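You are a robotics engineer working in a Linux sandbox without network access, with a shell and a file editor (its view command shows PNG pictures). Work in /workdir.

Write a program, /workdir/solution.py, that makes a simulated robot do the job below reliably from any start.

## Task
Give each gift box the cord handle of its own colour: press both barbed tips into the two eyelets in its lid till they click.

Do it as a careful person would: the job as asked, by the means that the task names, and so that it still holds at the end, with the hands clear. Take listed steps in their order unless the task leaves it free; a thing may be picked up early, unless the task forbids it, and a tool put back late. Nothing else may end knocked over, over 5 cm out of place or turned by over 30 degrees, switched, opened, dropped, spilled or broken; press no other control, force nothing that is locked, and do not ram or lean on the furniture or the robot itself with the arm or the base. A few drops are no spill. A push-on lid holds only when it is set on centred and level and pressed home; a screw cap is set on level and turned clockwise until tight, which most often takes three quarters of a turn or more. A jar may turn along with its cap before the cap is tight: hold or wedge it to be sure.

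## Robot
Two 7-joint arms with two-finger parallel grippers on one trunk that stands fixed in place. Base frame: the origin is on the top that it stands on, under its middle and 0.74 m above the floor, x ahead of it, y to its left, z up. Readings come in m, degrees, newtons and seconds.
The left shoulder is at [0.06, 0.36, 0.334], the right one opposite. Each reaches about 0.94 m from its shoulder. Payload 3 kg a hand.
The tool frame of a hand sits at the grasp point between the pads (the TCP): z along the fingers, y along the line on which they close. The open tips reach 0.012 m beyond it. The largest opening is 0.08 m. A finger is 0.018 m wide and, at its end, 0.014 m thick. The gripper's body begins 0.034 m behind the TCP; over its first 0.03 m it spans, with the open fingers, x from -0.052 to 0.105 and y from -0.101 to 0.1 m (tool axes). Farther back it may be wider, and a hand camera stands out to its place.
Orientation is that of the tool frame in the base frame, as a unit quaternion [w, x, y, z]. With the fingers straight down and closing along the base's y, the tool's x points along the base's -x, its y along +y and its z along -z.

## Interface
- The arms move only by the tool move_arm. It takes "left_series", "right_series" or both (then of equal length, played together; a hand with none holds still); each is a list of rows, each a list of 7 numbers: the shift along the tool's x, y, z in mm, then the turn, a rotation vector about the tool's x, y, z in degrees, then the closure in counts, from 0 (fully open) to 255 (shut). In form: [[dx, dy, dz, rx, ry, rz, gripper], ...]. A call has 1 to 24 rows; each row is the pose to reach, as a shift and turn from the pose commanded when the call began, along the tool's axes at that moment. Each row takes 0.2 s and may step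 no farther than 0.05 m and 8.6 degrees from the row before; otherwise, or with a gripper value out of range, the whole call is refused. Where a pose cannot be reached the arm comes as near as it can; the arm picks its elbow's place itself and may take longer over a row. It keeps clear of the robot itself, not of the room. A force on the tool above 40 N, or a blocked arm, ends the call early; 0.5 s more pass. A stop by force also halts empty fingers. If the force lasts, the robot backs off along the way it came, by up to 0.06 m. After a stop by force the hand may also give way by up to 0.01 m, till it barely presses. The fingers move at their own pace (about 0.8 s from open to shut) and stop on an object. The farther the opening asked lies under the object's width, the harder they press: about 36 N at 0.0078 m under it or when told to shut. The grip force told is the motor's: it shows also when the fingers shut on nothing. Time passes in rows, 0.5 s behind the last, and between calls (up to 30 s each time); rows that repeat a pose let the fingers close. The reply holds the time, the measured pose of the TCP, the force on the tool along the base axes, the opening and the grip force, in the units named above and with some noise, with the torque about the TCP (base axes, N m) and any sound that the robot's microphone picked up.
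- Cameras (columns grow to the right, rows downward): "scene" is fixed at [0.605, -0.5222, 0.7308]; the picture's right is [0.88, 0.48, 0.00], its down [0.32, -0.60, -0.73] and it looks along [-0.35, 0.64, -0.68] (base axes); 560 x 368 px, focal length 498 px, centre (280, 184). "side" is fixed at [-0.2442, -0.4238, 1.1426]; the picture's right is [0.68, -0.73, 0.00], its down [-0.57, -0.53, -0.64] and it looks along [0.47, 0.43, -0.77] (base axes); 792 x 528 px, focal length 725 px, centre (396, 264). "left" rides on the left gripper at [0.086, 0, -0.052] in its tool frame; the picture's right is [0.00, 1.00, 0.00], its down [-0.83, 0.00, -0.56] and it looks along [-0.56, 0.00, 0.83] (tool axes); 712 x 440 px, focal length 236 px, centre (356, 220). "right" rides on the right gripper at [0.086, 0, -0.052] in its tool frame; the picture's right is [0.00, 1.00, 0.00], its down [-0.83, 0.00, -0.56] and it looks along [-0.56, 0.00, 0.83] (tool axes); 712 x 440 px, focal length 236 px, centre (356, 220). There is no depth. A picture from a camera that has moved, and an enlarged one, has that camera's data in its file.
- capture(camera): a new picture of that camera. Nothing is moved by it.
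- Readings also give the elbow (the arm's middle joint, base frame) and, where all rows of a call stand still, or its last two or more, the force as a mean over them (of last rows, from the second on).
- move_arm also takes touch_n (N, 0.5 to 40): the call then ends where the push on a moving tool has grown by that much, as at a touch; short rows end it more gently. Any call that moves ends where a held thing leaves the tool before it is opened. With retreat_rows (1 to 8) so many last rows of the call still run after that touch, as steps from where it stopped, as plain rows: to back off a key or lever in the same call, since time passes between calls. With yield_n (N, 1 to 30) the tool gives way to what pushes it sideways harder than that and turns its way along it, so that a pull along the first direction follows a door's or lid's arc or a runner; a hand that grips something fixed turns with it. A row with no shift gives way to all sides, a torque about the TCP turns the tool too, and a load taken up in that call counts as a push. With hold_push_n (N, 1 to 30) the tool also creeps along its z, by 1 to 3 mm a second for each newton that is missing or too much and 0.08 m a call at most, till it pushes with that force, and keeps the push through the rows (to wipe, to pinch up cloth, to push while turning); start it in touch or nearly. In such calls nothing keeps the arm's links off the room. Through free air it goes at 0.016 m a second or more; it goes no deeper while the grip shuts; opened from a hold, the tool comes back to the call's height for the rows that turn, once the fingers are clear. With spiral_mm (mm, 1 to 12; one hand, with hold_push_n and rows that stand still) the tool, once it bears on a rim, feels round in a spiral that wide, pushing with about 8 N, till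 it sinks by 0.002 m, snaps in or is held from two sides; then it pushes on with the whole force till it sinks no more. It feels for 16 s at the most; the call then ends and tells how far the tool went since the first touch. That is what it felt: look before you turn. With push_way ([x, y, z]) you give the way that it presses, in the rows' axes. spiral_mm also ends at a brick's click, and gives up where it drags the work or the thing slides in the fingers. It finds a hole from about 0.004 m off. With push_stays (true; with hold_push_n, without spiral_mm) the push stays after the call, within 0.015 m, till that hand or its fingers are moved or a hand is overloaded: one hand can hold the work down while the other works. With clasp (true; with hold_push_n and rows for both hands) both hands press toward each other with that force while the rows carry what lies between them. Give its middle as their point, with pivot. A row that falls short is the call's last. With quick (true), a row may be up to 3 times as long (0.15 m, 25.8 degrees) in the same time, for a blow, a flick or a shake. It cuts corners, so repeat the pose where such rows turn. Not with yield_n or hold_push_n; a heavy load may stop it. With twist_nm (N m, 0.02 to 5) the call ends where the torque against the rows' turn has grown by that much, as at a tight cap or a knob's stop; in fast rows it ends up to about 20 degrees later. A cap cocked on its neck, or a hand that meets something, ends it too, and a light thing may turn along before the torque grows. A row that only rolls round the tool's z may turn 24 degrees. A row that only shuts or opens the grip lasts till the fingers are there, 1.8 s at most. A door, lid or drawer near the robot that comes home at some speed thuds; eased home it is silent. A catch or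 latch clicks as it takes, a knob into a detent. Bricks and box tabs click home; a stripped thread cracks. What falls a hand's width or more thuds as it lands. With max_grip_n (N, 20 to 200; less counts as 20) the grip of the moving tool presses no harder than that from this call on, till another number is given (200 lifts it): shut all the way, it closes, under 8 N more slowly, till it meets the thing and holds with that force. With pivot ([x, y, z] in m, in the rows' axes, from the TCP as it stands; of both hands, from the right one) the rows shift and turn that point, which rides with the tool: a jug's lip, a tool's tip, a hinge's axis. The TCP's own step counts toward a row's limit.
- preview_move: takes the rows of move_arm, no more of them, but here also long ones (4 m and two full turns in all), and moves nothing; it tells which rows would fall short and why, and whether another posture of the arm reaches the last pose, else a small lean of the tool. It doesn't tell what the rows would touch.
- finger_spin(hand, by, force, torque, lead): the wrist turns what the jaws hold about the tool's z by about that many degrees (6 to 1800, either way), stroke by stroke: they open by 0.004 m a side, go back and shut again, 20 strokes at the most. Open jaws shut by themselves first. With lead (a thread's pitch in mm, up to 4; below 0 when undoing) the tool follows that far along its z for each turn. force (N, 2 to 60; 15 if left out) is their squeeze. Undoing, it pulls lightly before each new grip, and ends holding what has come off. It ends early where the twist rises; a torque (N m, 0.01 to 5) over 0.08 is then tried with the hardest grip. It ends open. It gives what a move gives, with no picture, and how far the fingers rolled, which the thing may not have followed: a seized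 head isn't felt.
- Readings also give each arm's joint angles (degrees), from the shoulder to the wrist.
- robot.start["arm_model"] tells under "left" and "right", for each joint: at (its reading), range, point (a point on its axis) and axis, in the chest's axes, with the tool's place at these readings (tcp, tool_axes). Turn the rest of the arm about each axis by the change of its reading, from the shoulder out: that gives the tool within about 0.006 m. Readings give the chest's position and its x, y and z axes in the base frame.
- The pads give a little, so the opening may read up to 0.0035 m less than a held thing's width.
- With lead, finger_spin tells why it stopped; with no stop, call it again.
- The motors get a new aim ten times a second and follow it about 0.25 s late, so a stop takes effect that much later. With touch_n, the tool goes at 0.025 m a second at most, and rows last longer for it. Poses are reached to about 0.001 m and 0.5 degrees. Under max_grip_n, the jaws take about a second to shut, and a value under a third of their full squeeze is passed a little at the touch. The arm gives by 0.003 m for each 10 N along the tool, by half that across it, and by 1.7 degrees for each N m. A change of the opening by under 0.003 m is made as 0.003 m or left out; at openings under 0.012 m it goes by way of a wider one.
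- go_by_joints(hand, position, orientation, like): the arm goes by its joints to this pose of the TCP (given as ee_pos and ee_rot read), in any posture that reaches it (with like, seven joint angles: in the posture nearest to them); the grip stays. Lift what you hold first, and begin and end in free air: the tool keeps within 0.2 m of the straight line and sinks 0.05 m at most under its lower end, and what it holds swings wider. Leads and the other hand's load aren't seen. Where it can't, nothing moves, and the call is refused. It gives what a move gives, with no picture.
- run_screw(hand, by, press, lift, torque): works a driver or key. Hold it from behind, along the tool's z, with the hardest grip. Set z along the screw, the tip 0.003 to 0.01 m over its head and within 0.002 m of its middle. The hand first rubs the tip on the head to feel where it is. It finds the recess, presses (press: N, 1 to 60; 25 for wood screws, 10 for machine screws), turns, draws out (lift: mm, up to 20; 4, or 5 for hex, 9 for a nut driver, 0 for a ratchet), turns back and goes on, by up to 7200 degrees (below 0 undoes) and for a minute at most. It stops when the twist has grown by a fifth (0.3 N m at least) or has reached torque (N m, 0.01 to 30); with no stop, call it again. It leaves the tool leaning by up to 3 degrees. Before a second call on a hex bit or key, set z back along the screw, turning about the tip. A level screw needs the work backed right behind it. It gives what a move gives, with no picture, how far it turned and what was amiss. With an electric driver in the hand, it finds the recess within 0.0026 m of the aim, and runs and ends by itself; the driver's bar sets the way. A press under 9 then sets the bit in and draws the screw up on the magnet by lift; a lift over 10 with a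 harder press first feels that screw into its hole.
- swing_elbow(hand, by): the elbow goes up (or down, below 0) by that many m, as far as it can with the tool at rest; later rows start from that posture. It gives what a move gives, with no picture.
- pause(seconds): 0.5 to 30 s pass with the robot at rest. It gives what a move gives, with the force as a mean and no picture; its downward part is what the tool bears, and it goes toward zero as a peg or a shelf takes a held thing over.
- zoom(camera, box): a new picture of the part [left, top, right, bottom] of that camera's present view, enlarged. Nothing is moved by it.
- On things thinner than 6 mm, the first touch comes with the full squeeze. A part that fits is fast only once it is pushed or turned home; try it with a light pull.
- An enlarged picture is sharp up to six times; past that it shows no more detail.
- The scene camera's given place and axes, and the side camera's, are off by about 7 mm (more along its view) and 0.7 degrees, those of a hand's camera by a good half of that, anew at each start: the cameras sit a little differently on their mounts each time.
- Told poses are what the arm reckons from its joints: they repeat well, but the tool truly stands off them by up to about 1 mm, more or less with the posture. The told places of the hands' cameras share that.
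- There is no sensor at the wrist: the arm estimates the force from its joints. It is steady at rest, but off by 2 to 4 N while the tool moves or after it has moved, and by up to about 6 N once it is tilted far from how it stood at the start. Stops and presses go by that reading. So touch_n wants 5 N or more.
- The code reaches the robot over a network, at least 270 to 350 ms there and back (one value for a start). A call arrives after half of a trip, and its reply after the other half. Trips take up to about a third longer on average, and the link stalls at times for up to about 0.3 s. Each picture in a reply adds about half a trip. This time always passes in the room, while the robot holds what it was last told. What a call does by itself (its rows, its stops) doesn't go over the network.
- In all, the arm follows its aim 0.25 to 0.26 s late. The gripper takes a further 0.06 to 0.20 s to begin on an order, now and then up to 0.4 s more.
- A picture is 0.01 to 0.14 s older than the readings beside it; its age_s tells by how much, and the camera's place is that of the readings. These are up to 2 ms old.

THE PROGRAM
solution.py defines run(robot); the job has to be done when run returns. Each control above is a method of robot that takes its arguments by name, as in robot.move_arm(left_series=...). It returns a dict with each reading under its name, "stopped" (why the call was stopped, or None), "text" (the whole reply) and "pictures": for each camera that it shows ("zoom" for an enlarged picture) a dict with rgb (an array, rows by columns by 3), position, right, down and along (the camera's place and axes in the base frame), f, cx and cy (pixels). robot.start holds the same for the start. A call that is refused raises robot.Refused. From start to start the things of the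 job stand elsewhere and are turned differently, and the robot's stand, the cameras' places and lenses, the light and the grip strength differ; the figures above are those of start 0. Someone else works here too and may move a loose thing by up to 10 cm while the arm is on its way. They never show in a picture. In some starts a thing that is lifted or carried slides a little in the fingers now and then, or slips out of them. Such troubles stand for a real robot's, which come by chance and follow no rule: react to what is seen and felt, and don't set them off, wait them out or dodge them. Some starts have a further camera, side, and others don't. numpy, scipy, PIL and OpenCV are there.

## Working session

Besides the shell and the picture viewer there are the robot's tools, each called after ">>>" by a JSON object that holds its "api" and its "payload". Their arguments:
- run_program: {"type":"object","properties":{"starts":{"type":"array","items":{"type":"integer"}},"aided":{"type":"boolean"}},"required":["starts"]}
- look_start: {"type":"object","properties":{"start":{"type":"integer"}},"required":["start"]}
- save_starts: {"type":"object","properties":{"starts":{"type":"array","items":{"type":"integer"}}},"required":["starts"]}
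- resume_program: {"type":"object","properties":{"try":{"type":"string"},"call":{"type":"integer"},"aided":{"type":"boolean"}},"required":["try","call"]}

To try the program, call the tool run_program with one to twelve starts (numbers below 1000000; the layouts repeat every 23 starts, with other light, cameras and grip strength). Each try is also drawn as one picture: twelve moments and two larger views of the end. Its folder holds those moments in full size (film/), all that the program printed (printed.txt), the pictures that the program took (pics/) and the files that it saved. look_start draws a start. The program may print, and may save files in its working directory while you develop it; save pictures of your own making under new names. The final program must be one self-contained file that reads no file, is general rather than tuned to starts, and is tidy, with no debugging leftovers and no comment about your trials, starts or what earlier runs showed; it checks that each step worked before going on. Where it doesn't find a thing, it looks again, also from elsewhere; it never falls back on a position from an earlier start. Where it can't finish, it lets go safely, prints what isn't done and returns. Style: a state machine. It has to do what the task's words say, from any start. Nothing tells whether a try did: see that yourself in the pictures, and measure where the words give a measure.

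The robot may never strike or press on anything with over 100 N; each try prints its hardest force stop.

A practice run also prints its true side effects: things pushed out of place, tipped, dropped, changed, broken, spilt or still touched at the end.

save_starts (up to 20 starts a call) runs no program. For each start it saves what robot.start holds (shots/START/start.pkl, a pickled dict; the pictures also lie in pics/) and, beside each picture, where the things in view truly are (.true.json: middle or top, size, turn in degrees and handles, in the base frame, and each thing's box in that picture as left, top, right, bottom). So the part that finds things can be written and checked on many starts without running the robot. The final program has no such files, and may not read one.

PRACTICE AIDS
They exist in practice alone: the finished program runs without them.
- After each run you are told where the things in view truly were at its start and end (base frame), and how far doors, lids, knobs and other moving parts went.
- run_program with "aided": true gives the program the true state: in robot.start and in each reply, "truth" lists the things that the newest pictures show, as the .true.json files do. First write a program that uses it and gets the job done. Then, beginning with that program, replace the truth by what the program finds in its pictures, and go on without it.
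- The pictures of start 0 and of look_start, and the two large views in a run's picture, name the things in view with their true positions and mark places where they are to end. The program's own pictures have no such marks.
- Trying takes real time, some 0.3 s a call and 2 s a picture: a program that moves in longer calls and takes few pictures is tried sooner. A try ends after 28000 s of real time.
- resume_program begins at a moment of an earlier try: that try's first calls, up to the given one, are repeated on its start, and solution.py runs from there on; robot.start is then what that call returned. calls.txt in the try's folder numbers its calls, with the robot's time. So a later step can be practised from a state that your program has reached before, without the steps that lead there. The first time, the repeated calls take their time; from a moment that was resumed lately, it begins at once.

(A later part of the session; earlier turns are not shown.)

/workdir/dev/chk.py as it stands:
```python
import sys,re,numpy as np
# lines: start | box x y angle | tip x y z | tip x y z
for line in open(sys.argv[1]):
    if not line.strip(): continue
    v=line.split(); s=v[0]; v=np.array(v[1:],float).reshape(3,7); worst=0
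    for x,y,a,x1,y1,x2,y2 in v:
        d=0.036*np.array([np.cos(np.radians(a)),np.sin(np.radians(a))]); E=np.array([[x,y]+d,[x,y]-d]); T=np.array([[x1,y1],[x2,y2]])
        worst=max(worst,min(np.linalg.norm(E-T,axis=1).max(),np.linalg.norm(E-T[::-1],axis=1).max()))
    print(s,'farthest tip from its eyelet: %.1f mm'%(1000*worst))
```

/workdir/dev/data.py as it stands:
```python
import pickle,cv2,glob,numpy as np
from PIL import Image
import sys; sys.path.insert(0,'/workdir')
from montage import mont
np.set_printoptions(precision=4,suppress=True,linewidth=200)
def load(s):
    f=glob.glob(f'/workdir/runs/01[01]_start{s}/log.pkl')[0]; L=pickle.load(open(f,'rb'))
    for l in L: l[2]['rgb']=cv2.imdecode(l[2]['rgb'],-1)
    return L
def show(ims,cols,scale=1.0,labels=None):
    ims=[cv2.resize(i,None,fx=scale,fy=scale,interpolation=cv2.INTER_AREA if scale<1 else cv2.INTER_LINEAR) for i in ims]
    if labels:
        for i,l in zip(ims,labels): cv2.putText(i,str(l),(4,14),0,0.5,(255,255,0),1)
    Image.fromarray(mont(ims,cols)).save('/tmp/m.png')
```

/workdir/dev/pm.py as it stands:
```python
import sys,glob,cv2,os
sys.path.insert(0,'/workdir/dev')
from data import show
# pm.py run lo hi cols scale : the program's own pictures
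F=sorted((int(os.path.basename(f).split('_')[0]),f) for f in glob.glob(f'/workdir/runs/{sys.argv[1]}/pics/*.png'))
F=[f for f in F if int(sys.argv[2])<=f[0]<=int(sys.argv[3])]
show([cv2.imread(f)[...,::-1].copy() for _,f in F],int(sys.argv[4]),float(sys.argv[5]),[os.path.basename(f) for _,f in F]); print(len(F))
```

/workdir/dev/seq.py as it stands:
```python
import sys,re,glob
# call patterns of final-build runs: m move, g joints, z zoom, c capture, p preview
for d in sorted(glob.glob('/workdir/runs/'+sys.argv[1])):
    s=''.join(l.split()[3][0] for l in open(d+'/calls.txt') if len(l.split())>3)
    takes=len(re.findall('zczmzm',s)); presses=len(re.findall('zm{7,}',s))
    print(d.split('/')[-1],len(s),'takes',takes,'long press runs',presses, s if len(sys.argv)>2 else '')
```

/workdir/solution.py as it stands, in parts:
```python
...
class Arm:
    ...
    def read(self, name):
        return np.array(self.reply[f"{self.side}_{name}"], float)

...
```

>>> {"api": "run_program", "payload": {"starts": [1012,1013,1014,1015,1016,1017,1018,1019,1020,1021,1022]}}

```text
start 1012: the program ran to its end; ended at 646 s after 367 calls; force stops 0; side effects: none; picture: runs/048_start1012/film.png
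truly, at the start (base frame, m): purple cord handle middle [0.228, 0.011, 0.003]; purple cord tip middle [0.293, 0.051, 0.007], turned -81.0 degrees; purple cord tip middle [0.302, -0.008, 0.007], turned -81.0 degrees; pink cord handle middle [0.237, -0.12, 0.003]; pink cord tip middle [0.296, -0.073, 0.007], turned -75.0 degrees; pink cord tip middle [0.312, -0.131, 0.007], turned -75.0 degrees; green cord handle middle [0.24, 0.312, 0.003]; green cord tip middle [0.316, 0.306, 0.007], turned -118.0 degrees; green cord tip middle [0.288, 0.253, 0.007], turned -118.0 degrees; purple cord spool middle [0.635, 0.53, 0.045], turned -90.0 degrees; green gift box middle [0.445, -0.124, 0.03], turned -117.0 degrees; handle chart middle [0.613, 0.127, 0.113], turned -92.0 degrees; purple gift box middle [0.449, 0.236, 0.03], turned -78.0 degrees; pink gift box middle [0.435, 0.044, 0.03], turned -84.0 degrees; green webbing roll middle [0.625, -0.38, 0.013], turned -90.0 degrees
truly, at the end (base frame, m): purple cord handle middle [0.463, 0.245, 0.077]; purple cord tip middle [0.442, 0.272, 0.066], turned 140.0 degrees; purple cord tip middle [0.457, 0.201, 0.066], turned 59.0 degrees; pink cord handle middle [0.466, 0.042, 0.062]; pink cord tip middle [0.431, 0.079, 0.066], turned 27.0 degrees; pink cord tip middle [0.438, 0.008, 0.066], turned -43.0 degrees; green cord handle middle [0.477, -0.121, 0.066]; green cord tip middle [0.461, -0.092, 0.066], turned -98.0 degrees; green cord tip middle [0.429, -0.156, 0.066], turned -148.0 degrees

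start 1013: the program ran to its end; ended at 613 s after 353 calls; force stops 0; side effects: none; picture: runs/048_start1013/film.png
truly, at the start (base frame, m): purple cord handle middle [0.247, -0.017, 0.003]; purple cord tip middle [0.319, -0.015, 0.007], turned -107.0 degrees; purple cord tip middle [0.301, -0.074, 0.006], turned -107.0 degrees; pink cord handle middle [0.2, -0.2, 0.003]; pink cord tip middle [0.245, -0.138, 0.007], turned -59.0 degrees; pink cord tip middle [0.275, -0.19, 0.007], turned -59.0 degrees; green cord handle middle [0.174, -0.031, 0.003]; green cord tip middle [0.213, 0.034, 0.006], turned -59.0 degrees; green cord tip middle [0.243, -0.012, 0.007], turned -66.0 degrees; green gift box middle [0.451, -0.275, 0.03], turned -104.0 degrees; purple cord spool middle [0.635, 0.38, 0.045], turned -90.0 degrees; purple gift box middle [0.422, 0.1, 0.03], turned -62.0 degrees; handle chart middle [0.616, -0.128, 0.113], turned -93.0 degrees; green webbing roll middle [0.625, -0.53, 0.013], turned -90.0 degrees; pink gift box middle [0.414, -0.056, 0.03], turned -79.0 degrees
truly, at the end (base frame, m): purple cord handle middle [0.434, 0.117, 0.072]; purple cord tip middle [0.439, 0.068, 0.066], turned -128.0 degrees; purple cord tip middle [0.405, 0.132, 0.066], turned -42.0 degrees; pink cord handle middle [0.432, -0.064, 0.073]; pink cord tip middle [0.407, -0.02, 0.066], turned 98.0 degrees; pink cord tip middle [0.421, -0.091, 0.066], turned -166.0 degrees; green cord handle middle [0.465, -0.281, 0.076]; green cord tip middle [0.46, -0.24, 0.066], turned 147.0 degrees; green cord tip middle [0.442, -0.309, 0.066], turned 27.0 degrees

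start 1014: the program ran to its end; ended at 592 s after 332 calls; force stops 0; side effects: none; picture: runs/048_start1014/film.png
truly, at the start (base frame, m): purple cord handle middle [0.226, -0.042, 0.003]; purple cord tip middle [0.286, 0.004, 0.007], turned -76.0 degrees; purple cord tip middle [0.301, -0.054, 0.007], turned -76.0 degrees; pink cord handle middle [0.263, -0.128, 0.003]; pink cord tip middle [0.334, -0.102, 0.007], turned -94.0 degrees; pink cord tip middle [0.331, -0.162, 0.007], turned -94.0 degrees; green cord handle middle [0.213, 0.154, 0.003]; green cord tip middle [0.281, 0.187, 0.007], turned -87.0 degrees; green cord tip middle [0.284, 0.127, 0.007], turned -87.0 degrees; green gift box middle [0.438, -0.129, 0.03], turned -106.0 degrees; handle chart middle [0.623, 0.034, 0.113], turned -93.0 degrees; purple gift box middle [0.468, 0.207, 0.03], turned -95.0 degrees; purple cord spool middle [0.635, 0.48, 0.045], turned -90.0 degrees; green webbing roll middle [0.625, -0.43, 0.013], turned -90.0 degrees; pink gift box middle [0.43, 0.049, 0.03], turned -108.0 degrees
truly, at the end (base frame, m): purple cord handle middle [0.48, 0.218, 0.074]; purple cord tip middle [0.471, 0.242, 0.066], turned -117.0 degrees; purple cord tip middle [0.464, 0.171, 0.066], turned 20.0 degrees; pink cord handle middle [0.46, 0.066, 0.069]; pink cord tip middle [0.418, 0.015, 0.066], turned 128.0 degrees; pink cord tip middle [0.441, 0.083, 0.066], turned -23.0 degrees; green cord handle middle [0.455, -0.142, 0.07]; green cord tip middle [0.448, -0.094, 0.066], turned 153.0 degrees; green cord tip middle [0.428, -0.163, 0.066], turned -171.0 degrees

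start 1015: the program ran to its end; ended at 585 s after 342 calls; force stops 0; side effects: none; picture: runs/048_start1015/film.png
truly, at the start (base frame, m): purple cord handle middle [0.209, 0.035, 0.003]; purple cord tip middle [0.265, 0.085, 0.007], turned -72.0 degrees; purple cord tip middle [0.284, 0.029, 0.007], turned -72.0 degrees; pink cord handle middle [0.202, -0.114, 0.003]; pink cord tip middle [0.278, -0.105, 0.007], turned -106.0 degrees; pink cord tip middle [0.261, -0.162, 0.007], turned -106.0 degrees; green cord handle middle [0.189, 0.175, 0.003]; green cord tip middle [0.262, 0.195, 0.007], turned -99.0 degrees; green cord tip middle [0.253, 0.135, 0.007], turned -99.0 degrees; handle chart middle [0.61, -0.008, 0.113], turned -87.0 degrees; purple gift box middle [0.44, 0.228, 0.03], turned -110.0 degrees; purple cord spool middle [0.635, 0.48, 0.045], turned -90.0 degrees; green gift box middle [0.425, -0.196, 0.03], turned -94.0 degrees; pink gift box middle [0.416, 0.037, 0.03], turned -120.0 degrees
truly, at the end (base frame, m): purple cord handle middle [0.47, 0.22, 0.063]; purple cord tip middle [0.428, 0.195, 0.066], turned -141.0 degrees; purple cord tip middle [0.452, 0.262, 0.066], turned 28.0 degrees; pink cord handle middle [0.447, 0.036, 0.067]; pink cord tip middle [0.398, 0.006, 0.066], turned -149.0 degrees; pink cord tip middle [0.433, 0.069, 0.066], turned -29.0 degrees; green cord handle middle [0.443, -0.206, 0.07]; green cord tip middle [0.428, -0.16, 0.066], turned 143.0 degrees; green cord tip middle [0.423, -0.232, 0.066], turned -171.0 degrees

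start 1016: the program ran to its end; ended at 634 s after 350 calls; force stops 0; side effects: none; picture: runs/048_start1016/film.png
truly, at the start (base frame, m): purple cord handle middle [0.278, -0.085, 0.003]; purple cord tip middle [0.343, -0.045, 0.007], turned -82.0 degrees; purple cord tip middle [0.351, -0.105, 0.007], turned -82.0 degrees; pink cord handle middle [0.226, -0.205, 0.003]; pink cord tip middle [0.284, -0.156, 0.007], turned -72.0 degrees; pink cord tip middle [0.302, -0.213, 0.007], turned -72.0 degrees; green cord handle middle [0.181, 0.021, 0.003]; green cord tip middle [0.254, 0.043, 0.007], turned -96.0 degrees; green cord tip middle [0.247, -0.017, 0.007], turned -96.0 degrees; green gift box middle [0.432, -0.234, 0.03], turned -76.0 degrees; handle chart middle [0.617, -0.124, 0.113], turned -94.0 degrees; green webbing roll middle [0.625, -0.53, 0.013], turned -90.0 degrees; purple cord spool middle [0.635, 0.38, 0.045], turned -90.0 degrees; purple gift box middle [0.421, 0.095, 0.03], turned -95.0 degrees; pink gift box middle [0.431, -0.077, 0.03], turned -92.0 degrees
truly, at the end (base frame, m): purple cord handle middle [0.453, 0.091, 0.062]; purple cord tip middle [0.419, 0.059, 0.066], turned -141.0 degrees; purple cord tip middle [0.424, 0.13, 0.066], turned 19.0 degrees; pink cord handle middle [0.422, -0.1, 0.076]; pink cord tip middle [0.433, -0.041, 0.066], turned 166.0 degrees; pink cord tip middle [0.43, -0.113, 0.066], turned 63.0 degrees; green cord handle middle [0.462, -0.226, 0.063]; green cord tip middle [0.441, -0.269, 0.066], turned 148.0 degrees; green cord tip middle [0.423, -0.199, 0.066], turned -23.0 degrees

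start 1017: the program ran to its end; ended at 603 s after 358 calls; force stops 0; side effects: none; picture: runs/048_start1017/film.png
truly, at the start (base frame, m): purple cord handle middle [0.163, -0.056, 0.003]; purple cord tip middle [0.212, 0.002, 0.007], turned -64.0 degrees; purple cord tip middle [0.238, -0.052, 0.007], turned -64.0 degrees; pink cord handle middle [0.032, -0.139, 0.003]; pink cord tip middle [0.1, -0.106, 0.007], turned -88.0 degrees; pink cord tip middle [0.102, -0.166, 0.007], turned -88.0 degrees; green cord handle middle [0.13, 0.116, 0.003]; green cord tip middle [0.167, 0.183, 0.007], turned -52.0 degrees; green cord tip middle [0.204, 0.136, 0.007], turned -52.0 degrees; green gift box middle [0.338, -0.206, 0.03], turned -83.0 degrees; handle chart middle [0.527, 0.024, 0.113], turned -89.0 degrees; pink gift box middle [0.347, -0.05, 0.03], turned -106.0 degrees; purple cord spool middle [0.535, 0.43, 0.045], turned -90.0 degrees; green webbing roll middle [0.525, -0.48, 0.013], turned -90.0 degrees; purple gift box middle [0.317, 0.124, 0.03], turned -87.0 degrees
truly, at the end (base frame, m): purple cord handle middle [0.316, 0.124, 0.076]; purple cord tip middle [0.316, 0.16, 0.066], turned 95.0 degrees; purple cord tip middle [0.319, 0.088, 0.066], turned 160.0 degrees; pink cord handle middle [0.356, -0.056, 0.076]; pink cord tip middle [0.337, -0.084, 0.066], turned 72.0 degrees; pink cord tip middle [0.357, -0.015, 0.066], turned -58.0 degrees; green cord handle middle [0.368, -0.201, 0.062]; green cord tip middle [0.334, -0.17, 0.066], turned 153.0 degrees; green cord tip middle [0.342, -0.242, 0.066], turned -156.0 degrees

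start 1018: the program ran to its end; ended at 651 s after 378 calls; force stops 0; side effects: none; picture: runs/048_start1018/film.png
truly, at the start (base frame, m): purple cord handle middle [0.263, -0.09, 0.003]; purple cord tip middle [0.338, -0.092, 0.007], turned -115.0 degrees; purple cord tip middle [0.313, -0.146, 0.007], turned -115.0 degrees; pink cord handle middle [0.137, -0.154, 0.003]; pink cord tip middle [0.208, -0.126, 0.007], turned -92.0 degrees; pink cord tip middle [0.206, -0.186, 0.007], turned -92.0 degrees; green cord handle middle [0.257, 0.071, 0.003]; green cord tip middle [0.331, 0.086, 0.007], turned -102.0 degrees; green cord tip middle [0.319, 0.027, 0.007], turned -102.0 degrees; handle chart middle [0.618, 0.012, 0.113], turned -92.0 degrees; green gift box middle [0.406, -0.279, 0.03], turned -93.0 degrees; green webbing roll middle [0.625, -0.53, 0.013], turned -90.0 degrees; purple gift box middle [0.449, 0.097, 0.03], turned -68.0 degrees; pink gift box middle [0.439, -0.093, 0.03], turned -71.0 degrees; purple cord spool middle [0.635, 0.38, 0.045], turned -90.0 degrees
truly, at the end (base frame, m): purple cord handle middle [0.451, 0.111, 0.075]; purple cord tip middle [0.435, 0.13, 0.066], turned 158.0 degrees; purple cord tip middle [0.462, 0.063, 0.066], turned 60.0 degrees; pink cord handle middle [0.47, -0.092, 0.063]; pink cord tip middle [0.428, -0.059, 0.066], turned 18.0 degrees; pink cord tip middle [0.451, -0.127, 0.066], turned -29.0 degrees; green cord handle middle [0.393, -0.304, 0.073]; green cord tip middle [0.408, -0.243, 0.066], turned 88.0 degrees; green cord tip middle [0.404, -0.315, 0.066], turned 38.0 degrees

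start 1019: the program ran to its end; ended at 654 s after 362 calls; force stops 0; side effects: none; picture: runs/048_start1019/film.png
truly, at the start (base frame, m): purple cord handle middle [0.292, 0.016, 0.003]; purple cord tip middle [0.339, 0.076, 0.007], turned -62.0 degrees; purple cord tip middle [0.368, 0.023, 0.007], turned -62.0 degrees; pink cord handle middle [0.258, -0.194, 0.003]; pink cord tip middle [0.307, -0.135, 0.007], turned -63.0 degrees; pink cord tip middle [0.334, -0.189, 0.007], turned -63.0 degrees; green cord handle middle [0.136, 0.13, 0.003]; green cord tip middle [0.211, 0.143, 0.007], turned -104.0 degrees; green cord tip middle [0.197, 0.084, 0.007], turned -104.0 degrees; handle chart middle [0.624, 0.035, 0.113], turned -91.0 degrees; purple gift box middle [0.422, 0.166, 0.03], turned -99.0 degrees; green gift box middle [0.429, -0.172, 0.03], turned -111.0 degrees; pink gift box middle [0.456, 0.008, 0.03], turned -94.0 degrees; purple cord spool middle [0.635, 0.48, 0.045], turned -90.0 degrees
truly, at the end (base frame, m): purple cord handle middle [0.455, 0.177, 0.064]; purple cord tip middle [0.416, 0.131, 0.066], turned 163.0 degrees; purple cord tip middle [0.428, 0.202, 0.066], turned 62.0 degrees; pink cord handle middle [0.473, 0.008, 0.072]; pink cord tip middle [0.454, -0.028, 0.066], turned 62.0 degrees; pink cord tip middle [0.459, 0.044, 0.066], turned 126.0 degrees; green cord handle middle [0.444, -0.187, 0.075]; green cord tip middle [0.416, -0.206, 0.066], turned -57.0 degrees; green cord tip middle [0.442, -0.139, 0.066], turned -59.0 degrees

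start 1020: the program ran to its end; ended at 707 s after 422 calls; force stops 0; side effects: none; picture: runs/048_start1020/film.png
truly, at the start (base frame, m): purple cord handle middle [0.135, -0.011, 0.003]; purple cord tip middle [0.197, 0.039, 0.006], turned -80.0 degrees; purple cord tip middle [0.208, -0.025, 0.006], turned -81.0 degrees; pink cord handle middle [0.093, -0.055, 0.003]; pink cord tip middle [0.153, -0.003, 0.006], turned -61.0 degrees; pink cord tip middle [0.164, -0.059, 0.006], turned -70.0 degrees; green cord handle middle [0.179, 0.12, 0.003]; green cord tip middle [0.242, 0.163, 0.007], turned -79.0 degrees; green cord tip middle [0.253, 0.104, 0.007], turned -79.0 degrees; handle chart middle [0.524, 0.123, 0.113], turned -89.0 degrees; pink gift box middle [0.345, 0.085, 0.03], turned -90.0 degrees; green gift box middle [0.328, -0.054, 0.03], turned -86.0 degrees; purple cord spool middle [0.535, 0.53, 0.045], turned -90.0 degrees; purple gift box middle [0.352, 0.25, 0.03], turned -96.0 degrees
truly, at the end (base frame, m): purple cord handle middle [0.385, 0.255, 0.062]; purple cord tip middle [0.348, 0.214, 0.066], turned 152.0 degrees; purple cord tip middle [0.355, 0.286, 0.066], turned 17.0 degrees; pink cord handle middle [0.363, 0.086, 0.071]; pink cord tip middle [0.345, 0.049, 0.066], turned 62.0 degrees; pink cord tip middle [0.346, 0.121, 0.066], turned 82.0 degrees; green cord handle middle [0.309, -0.066, 0.073]; green cord tip middle [0.33, -0.091, 0.066], turned -122.0 degrees; green cord tip middle [0.326, -0.018, 0.066], turned 50.0 degrees

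start 1021: the program ran to its end; ended at 612 s after 356 calls; force stops 0; side effects: none; picture: runs/048_start1021/film.png
truly, at the start (base frame, m): purple cord handle middle [0.32, -0.095, 0.003]; purple cord tip middle [0.377, -0.045, 0.007], turned -72.0 degrees; purple cord tip middle [0.396, -0.102, 0.007], turned -72.0 degrees; pink cord handle middle [0.195, -0.179, 0.003]; pink cord tip middle [0.247, -0.124, 0.007], turned -66.0 degrees; pink cord tip middle [0.271, -0.179, 0.007], turned -66.0 degrees; green cord handle middle [0.154, 0.114, 0.003]; green cord tip middle [0.229, 0.105, 0.007], turned -120.0 degrees; green cord tip middle [0.199, 0.053, 0.007], turned -120.0 degrees; green gift box middle [0.421, -0.229, 0.03], turned -70.0 degrees; purple cord spool middle [0.635, 0.43, 0.045], turned -90.0 degrees; purple gift box middle [0.45, 0.166, 0.03], turned -116.0 degrees; handle chart middle [0.618, 0.031, 0.113], turned -90.0 degrees; green webbing roll middle [0.625, -0.48, 0.013], turned -90.0 degrees; pink gift box middle [0.453, -0.005, 0.03], turned -93.0 degrees
truly, at the end (base frame, m): purple cord handle middle [0.46, 0.153, 0.076]; purple cord tip middle [0.434, 0.133, 0.066], turned 18.0 degrees; purple cord tip middle [0.465, 0.198, 0.066], turned -80.0 degrees; pink cord handle middle [0.467, -0.001, 0.074]; pink cord tip middle [0.455, 0.031, 0.066], turned 148.0 degrees; pink cord tip middle [0.451, -0.041, 0.066], turned 73.0 degrees; green cord handle middle [0.422, -0.21, 0.073]; green cord tip middle [0.433, -0.263, 0.066], turned 134.0 degrees; green cord tip middle [0.408, -0.195, 0.066], turned -47.0 degrees

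start 1022: the program ran to its end; ended at 564 s after 334 calls; force stops 0; side effects: none; picture: runs/048_start1022/film.png
truly, at the start (base frame, m): purple cord handle middle [0.257, -0.049, 0.003]; purple cord tip middle [0.332, -0.037, 0.007], turned -104.0 degrees; purple cord tip middle [0.318, -0.095, 0.007], turned -104.0 degrees; pink cord handle middle [0.173, -0.149, 0.003]; pink cord tip middle [0.231, -0.099, 0.007], turned -72.0 degrees; pink cord tip middle [0.249, -0.157, 0.007], turned -72.0 degrees; green cord handle middle [0.25, 0.036, 0.003]; green cord tip middle [0.287, 0.102, 0.007], turned -52.0 degrees; green cord tip middle [0.324, 0.055, 0.007], turned -52.0 degrees; handle chart middle [0.614, -0.018, 0.113], turned -91.0 degrees; purple gift box middle [0.446, 0.182, 0.03], turned -118.0 degrees; green gift box middle [0.468, -0.194, 0.03], turned -94.0 degrees; purple cord spool middle [0.635, 0.43, 0.045], turned -90.0 degrees; green webbing roll middle [0.625, -0.48, 0.013], turned -90.0 degrees; pink gift box middle [0.427, -0.043, 0.03], turned -113.0 degrees
truly, at the end (base frame, m): purple cord handle middle [0.477, 0.174, 0.063]; purple cord tip middle [0.428, 0.15, 0.066], turned 159.0 degrees; purple cord tip middle [0.463, 0.213, 0.066], turned -42.0 degrees; pink cord handle middle [0.439, -0.055, 0.076]; pink cord tip middle [0.413, -0.077, 0.066], turned 20.0 degrees; pink cord tip middle [0.441, -0.011, 0.066], turned -82.0 degrees; green cord handle middle [0.484, -0.193, 0.074]; green cord tip middle [0.471, -0.158, 0.066], turned -149.0 degrees; green cord tip middle [0.466, -0.23, 0.066], turned 51.0 degrees
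```

```bash
cd /workdir && cat runs/048_*/printed.txt; python dev/seq.py '048_*'; python - <<'EOF'
import glob,re
for d in sorted(glob.glob('/workdir/runs/04[78]_*')):
    s=''.join(l.split()[3][0] for l in open(d+'/calls.txt') if len(l.split())>3)
    parts=re.split('(?=pmzc)',s)[1:]
    odd=[(s.index(p)+1,p) for p in parts if not re.search('zm{9,}g*z?g*$',p) and not re.search('zm{9,}.*zm{6,}g*z?g*$',p)]
    if odd: print(d[-9:],odd)
EOF
cat > /tmp/e47.txt <<'EOF'
1000 .453 .222 -117 .437 .191 .47 .255  .46 .029 -94 .463 .065 .458 -.007  .447 -.123 -80 .441 -.087 .453 -.159
1001 .446 .076 -81 .452 .04 .44 .111  .427 -.105 -80 .433 -.141 .421 -.07  .433 -.278 -84 .429 -.242 .437 -.314
1002 .428 .214 -86 .426 .251 .43 .178  .453 .033 -84 .457 -.002 .449 .069  .428 -.127 -118 .411 -.159 .444 -.094
1003 .382 .265 -93 .384 .301 .38 .23  .408 .079 -105 .398 .044 .418 .114  .347 -.12 -83 .342 -.084 .351 -.156
1004 .439 .232 -100 .433 .197 .445 .268  .418 .035 -117 .434 .067 .402 .003  .435 -.135 -89 .436 -.171 .433 -.099
1005 .417 .258 -74 .407 .293 .427 .223  .45 .066 -93 .452 .102 .448 .03  .4 -.109 -80 .394 -.073 .406 -.144
1006 .424 .289 -85 .42 .325 .427 .253  .4 .107 -83 .405 .072 .396 .143  .408 -.078 -98 .413 -.042 .403 -.114
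1007 .412 .173 -104 .404 .138 .421 .208  .397 .009 -84 .393 .045 .4 -.027  .424 -.196 -101 .432 -.161 .418 -.231
1008 .455 .215 -90 .455 .252 .455 .18  .434 .047 -96 .431 .011 .438 .083  .453 -.134 -82 .448 -.098 .458 -.17
1009 .376 .094 -75 .385 .059 .366 .128  .407 -.102 -98 .402 -.138 .412 -.066  .401 -.258 -75 .411 -.293 .392 -.224
1010 .467 .089 -73 .477 .055 .457 .124  .409 -.086 -72 .398 -.052 .42 -.12  .403 -.24 -96 .399 -.276 .407 -.204
1011 .421 .302 -117 .438 .334 .404 .27  .422 .102 -92 .421 .066 .424 .137  .413 -.098 -107 .423 -.064 .403 -.133
1012 .449 .236 -78 .442 .272 .457 .201  .435 .044 -84 .431 .079 .438 .008  .445 -.124 -117 .461 -.092 .429 -.156
1013 .422 .1 -62 .439 .068 .405 .132  .414 -.056 -79 .407 -.02 .421 -.091  .451 -.275 -104 .46 -.24 .442 -.309
1014 .468 .207 -95 .471 .242 .464 .171  .43 .049 -108 .418 .015 .441 .083  .438 -.129 -106 .448 -.094 .428 -.163
1015 .44 .228 -110 .428 .195 .452 .262  .416 .037 -120 .398 .006 .433 .069  .425 -.196 -94 .428 -.16 .423 -.232
1016 .421 .095 -95 .419 .059 .424 .13  .431 -.077 -92 .433 -.041 .43 -.113  .432 -.234 -76 .441 -.269 .423 -.199
1017 .317 .124 -87 .316 .16 .319 .088  .347 -.05 -106 .337 -.084 .357 -.015  .338 -.206 -83 .334 -.17 .342 -.242
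1018 .449 .097 -68 .435 .13 .462 .063  .439 -.093 -71 .428 -.059 .451 -.127  .406 -.279 -93 .408 -.243 .404 -.315
1019 .422 .166 -99 .416 .131 .428 .202  .456 .008 -94 .454 -.028 .459 .044  .429 -.172 -111 .416 -.206 .442 -.139
1020 .352 .25 -96 .348 .214 .355 .286  .345 .085 -90 .345 .049 .346 .121  .328 -.054 -86 .33 -.091 .326 -.018
1021 .45 .166 -116 .434 .133 .465 .198  .453 -.005 -93 .455 .031 .451 -.041  .421 -.229 -70 .433 -.263 .408 -.195
1022 .446 .182 -118 .428 .15 .463 .213  .427 -.043 -113 .413 -.077 .441 -.011  .468 -.194 -94 .471 -.158 .466 -.23
EOF
python dev/chk.py /tmp/e47.txt | sort -k6 -n | tail -2; cmp solution.py runs/048_start1022/solution.py && echo same file
```

```text
048_start1012 365 takes 6 long press runs 8 
048_start1013 352 takes 6 long press runs 6 
048_start1014 330 takes 6 long press runs 6 
048_start1015 341 takes 6 long press runs 6 
048_start1016 348 takes 6 long press runs 6 
048_start1017 356 takes 6 long press runs 6 
048_start1018 377 takes 7 long press runs 7 
048_start1019 362 takes 6 long press runs 8 
048_start1020 407 takes 6 long press runs 8 
048_start1021 355 takes 6 long press runs 6 
048_start1022 332 takes 6 long press runs 7 
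start1002 [(80, 'pmzczmmgzg'), (254, 'pmzczmzmmmmmzmzzcggpmmmmmgzg'), (282, 'pmzcmmmmmmmgzgg')]
start1016 [(173, 'pmzczmzmmmzmzzcggpzzczmmmzzmzmzmmmmmmmmmmmmggzgpg')]
start1018 [(195, 'pmzczmzmmmzmzzcgpmmmmmgzg')]
1021 farthest tip from its eyelet: 0.9 mm
1022 farthest tip from its eyelet: 1.1 mm
same file
```

```bash
cd /workdir && python dev/chk.py /tmp/e47.txt | awk '{print $7}' | sort -n | tail -1; python dev/pm.py 047_start1002 78 96 4 0.42; cp /tmp/m.png /tmp/m1.png; python dev/pm.py 047_start1002 252 300 5 0.42; cp /tmp/m.png /tmp/m2.png; python dev/pm.py 048_start1018 193 222 4 0.42; cp /tmp/m.png /tmp/m3.png
```

```text
1.5
2
14
8
```

View /tmp/m2.png

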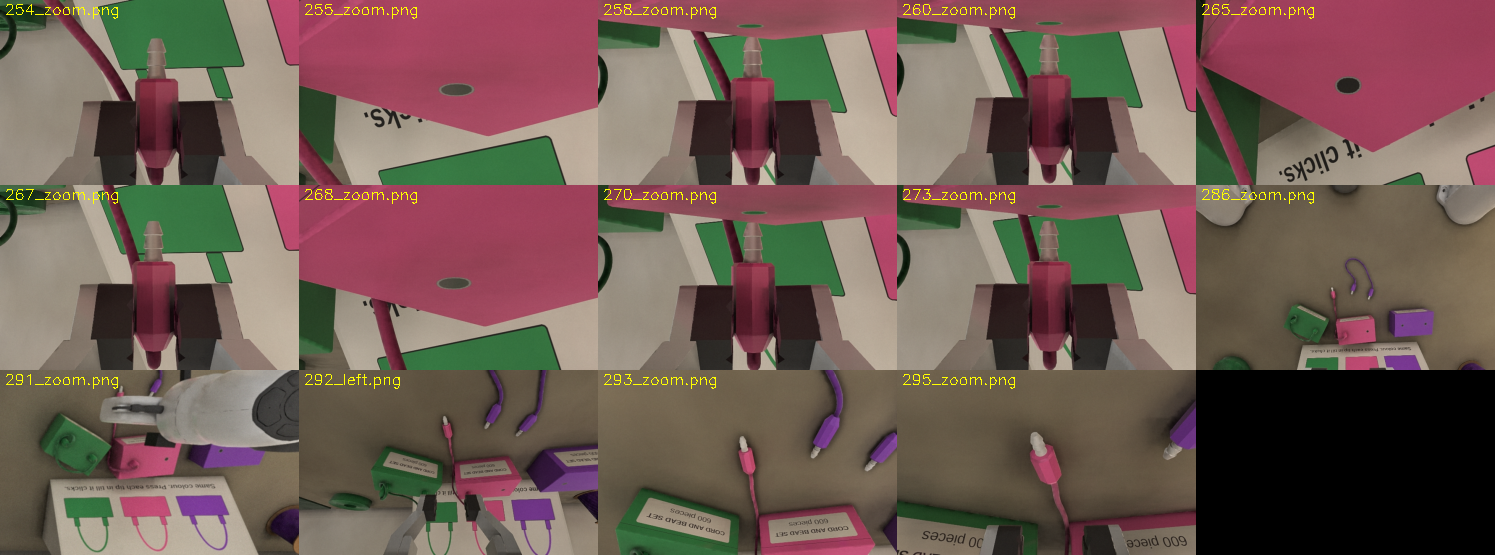

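View /tmp/m3.png

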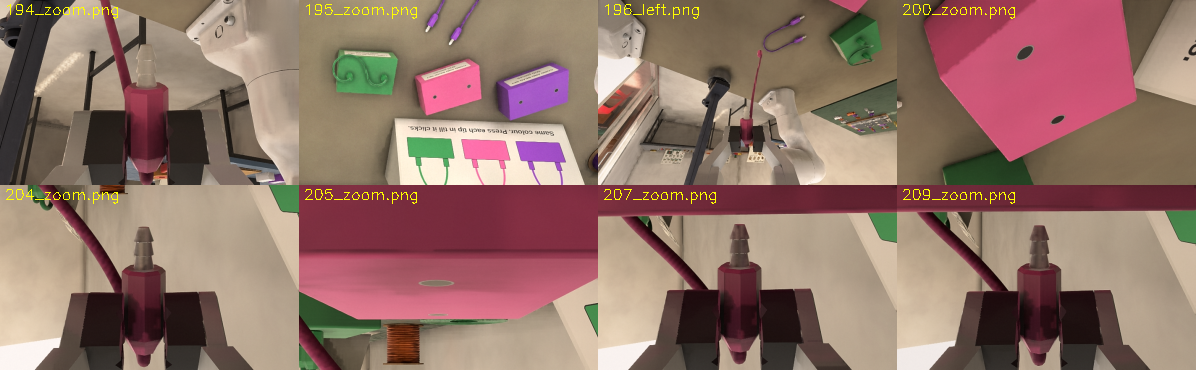

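```bash
cd /workdir && python dev/pm.py 047_start1002 296 345 5 0.42; cp /tmp/m.png /tmp/m2.png; python dev/pm.py 048_start1018 222 262 5 0.42; cp /tmp/m.png /tmp/m3.png; python dev/pm.py 047_start1002 90 112 5 0.42; cp /tmp/m.png /tmp/m1.png
```

```text
13
14
5
```

View /tmp/m2.png

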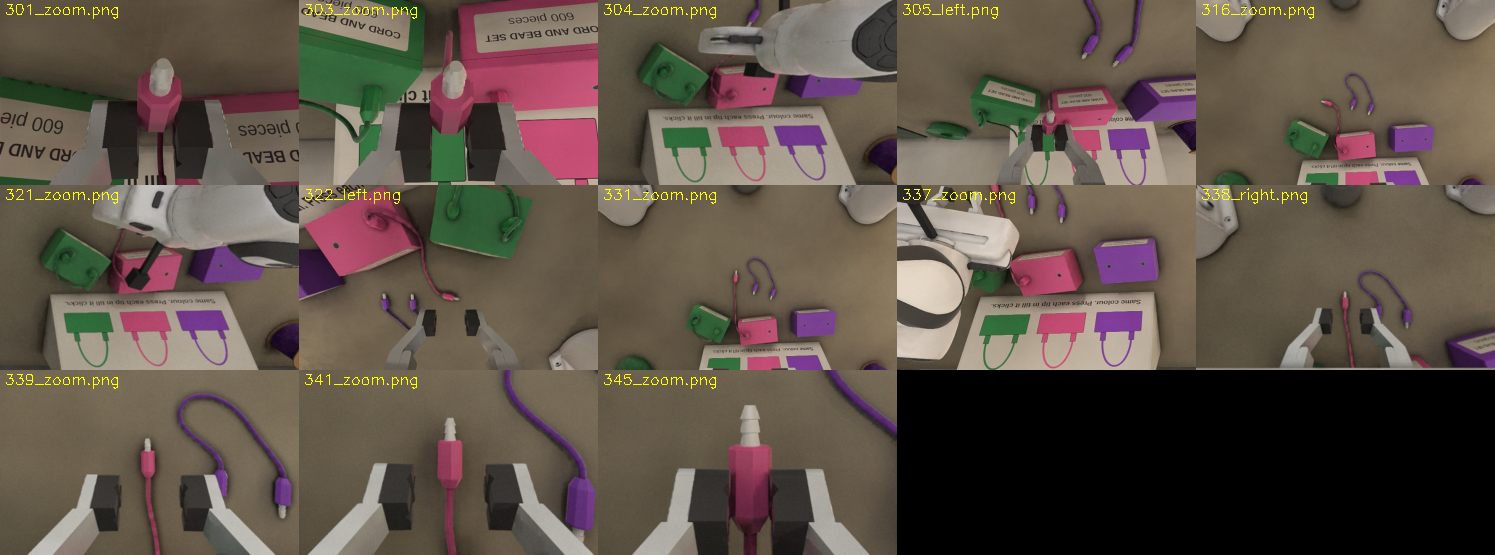

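View /tmp/m3.png

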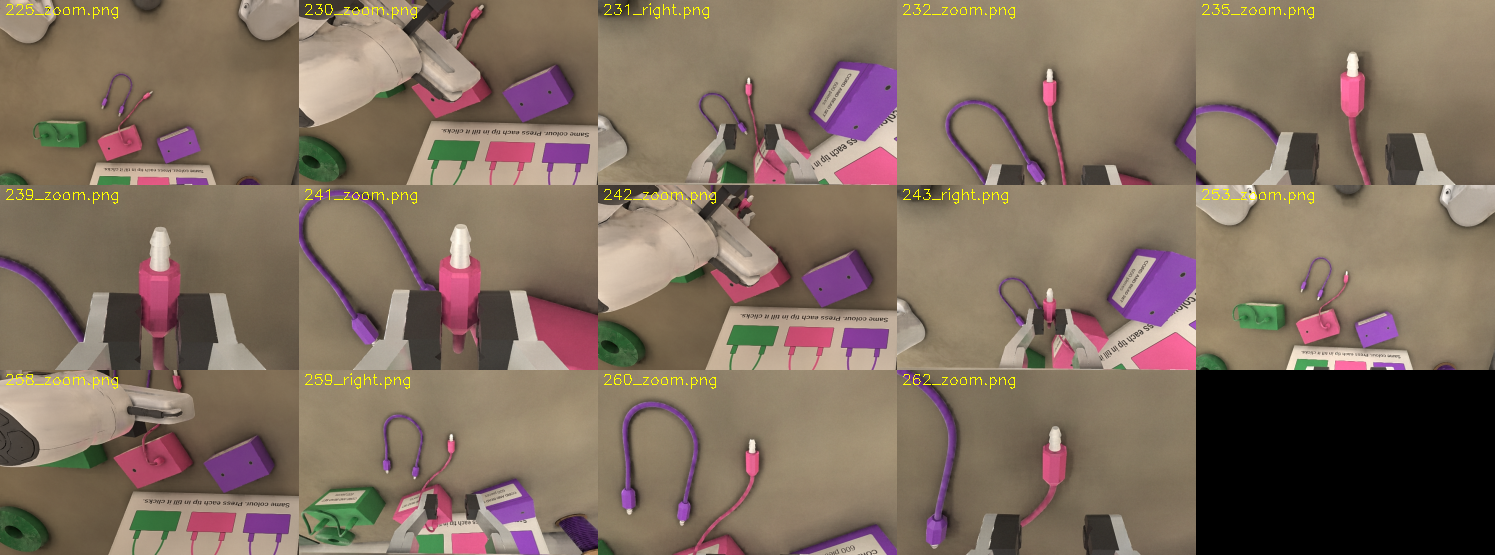

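View /tmp/m1.png

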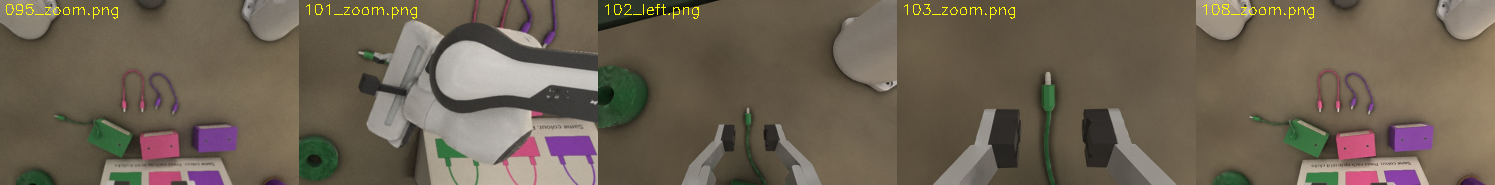

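```bash
cd /workdir && cmp solution.py /tmp/final_047.py && echo "solution.py is the tested file"; grep -nE "open\(|pickle|truth|debug|TODO|import " solution.py; awk 'length>120' solution.py | wc -l; grep -n "print(" solution.py; python - <<'EOF'
import ast,re
s=open('/workdir/solution.py').read(); t=ast.parse(s)
names=[n.name for n in ast.walk(t) if isinstance(n,(ast.FunctionDef,ast.ClassDef))]+[x.id for n in t.body if isinstance(n,ast.Assign) for tg in n.targets for x in ast.walk(tg) if isinstance(x,ast.Name)]
print('used once:',[n for n in set(names) if len(re.findall(r'\b%s\b'%n,s))<2])
EOF
grep -n "#" solution.py | grep -v "# ----" | cut -c1-130
```

```text
solution.py is the tested file
9:from dataclasses import dataclass, field, replace
10:from itertools import product, takewhile
12:import cv2
13:import numpy as np
14:from scipy.ndimage import gaussian_filter1d, map_coordinates
15:from scipy.optimize import least_squares, minimize
16:from scipy.spatial.transform import Rotation
0
1824:            print("Not done: no gift box was found.")
1827:                print(f"Not done: {len(box.empty)} of 2 tips aren't in the box at {box.middle[:2].round(2)}.")
1837:            print(f"The step {state.__name__} broke off: {fault}")
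used once: []
18:# The things.
30:CLICK_FORCE = 16.0  # N
31:# A tip's outline: how far behind the nose, and how far from the axis.
35:# The robot.
40:SIDE_GIVE = 0.0001  # m per N
43:# The method.
56:# Fingers that close askew on a lying tip turn it into line: the angles, with what they cost.
58:# How far from its cord's way a tethered tip may be laid; turned farther, it may get the cord between the pads.
62:# The second tip lands and is drawn into line by its taut cord: how far out from the eyelet the hand is,
63:# how high, how much more upright, and how much of its swing is left.
66:# Camera places for a view of the table; distance, heading and tilt for views of the eyelets.
69:# Where to feel for an eyelet, try after try: ahead of and to the left of where it was seen.
1342:    # Moves and looks that several states use.
1502:    # The states.
```

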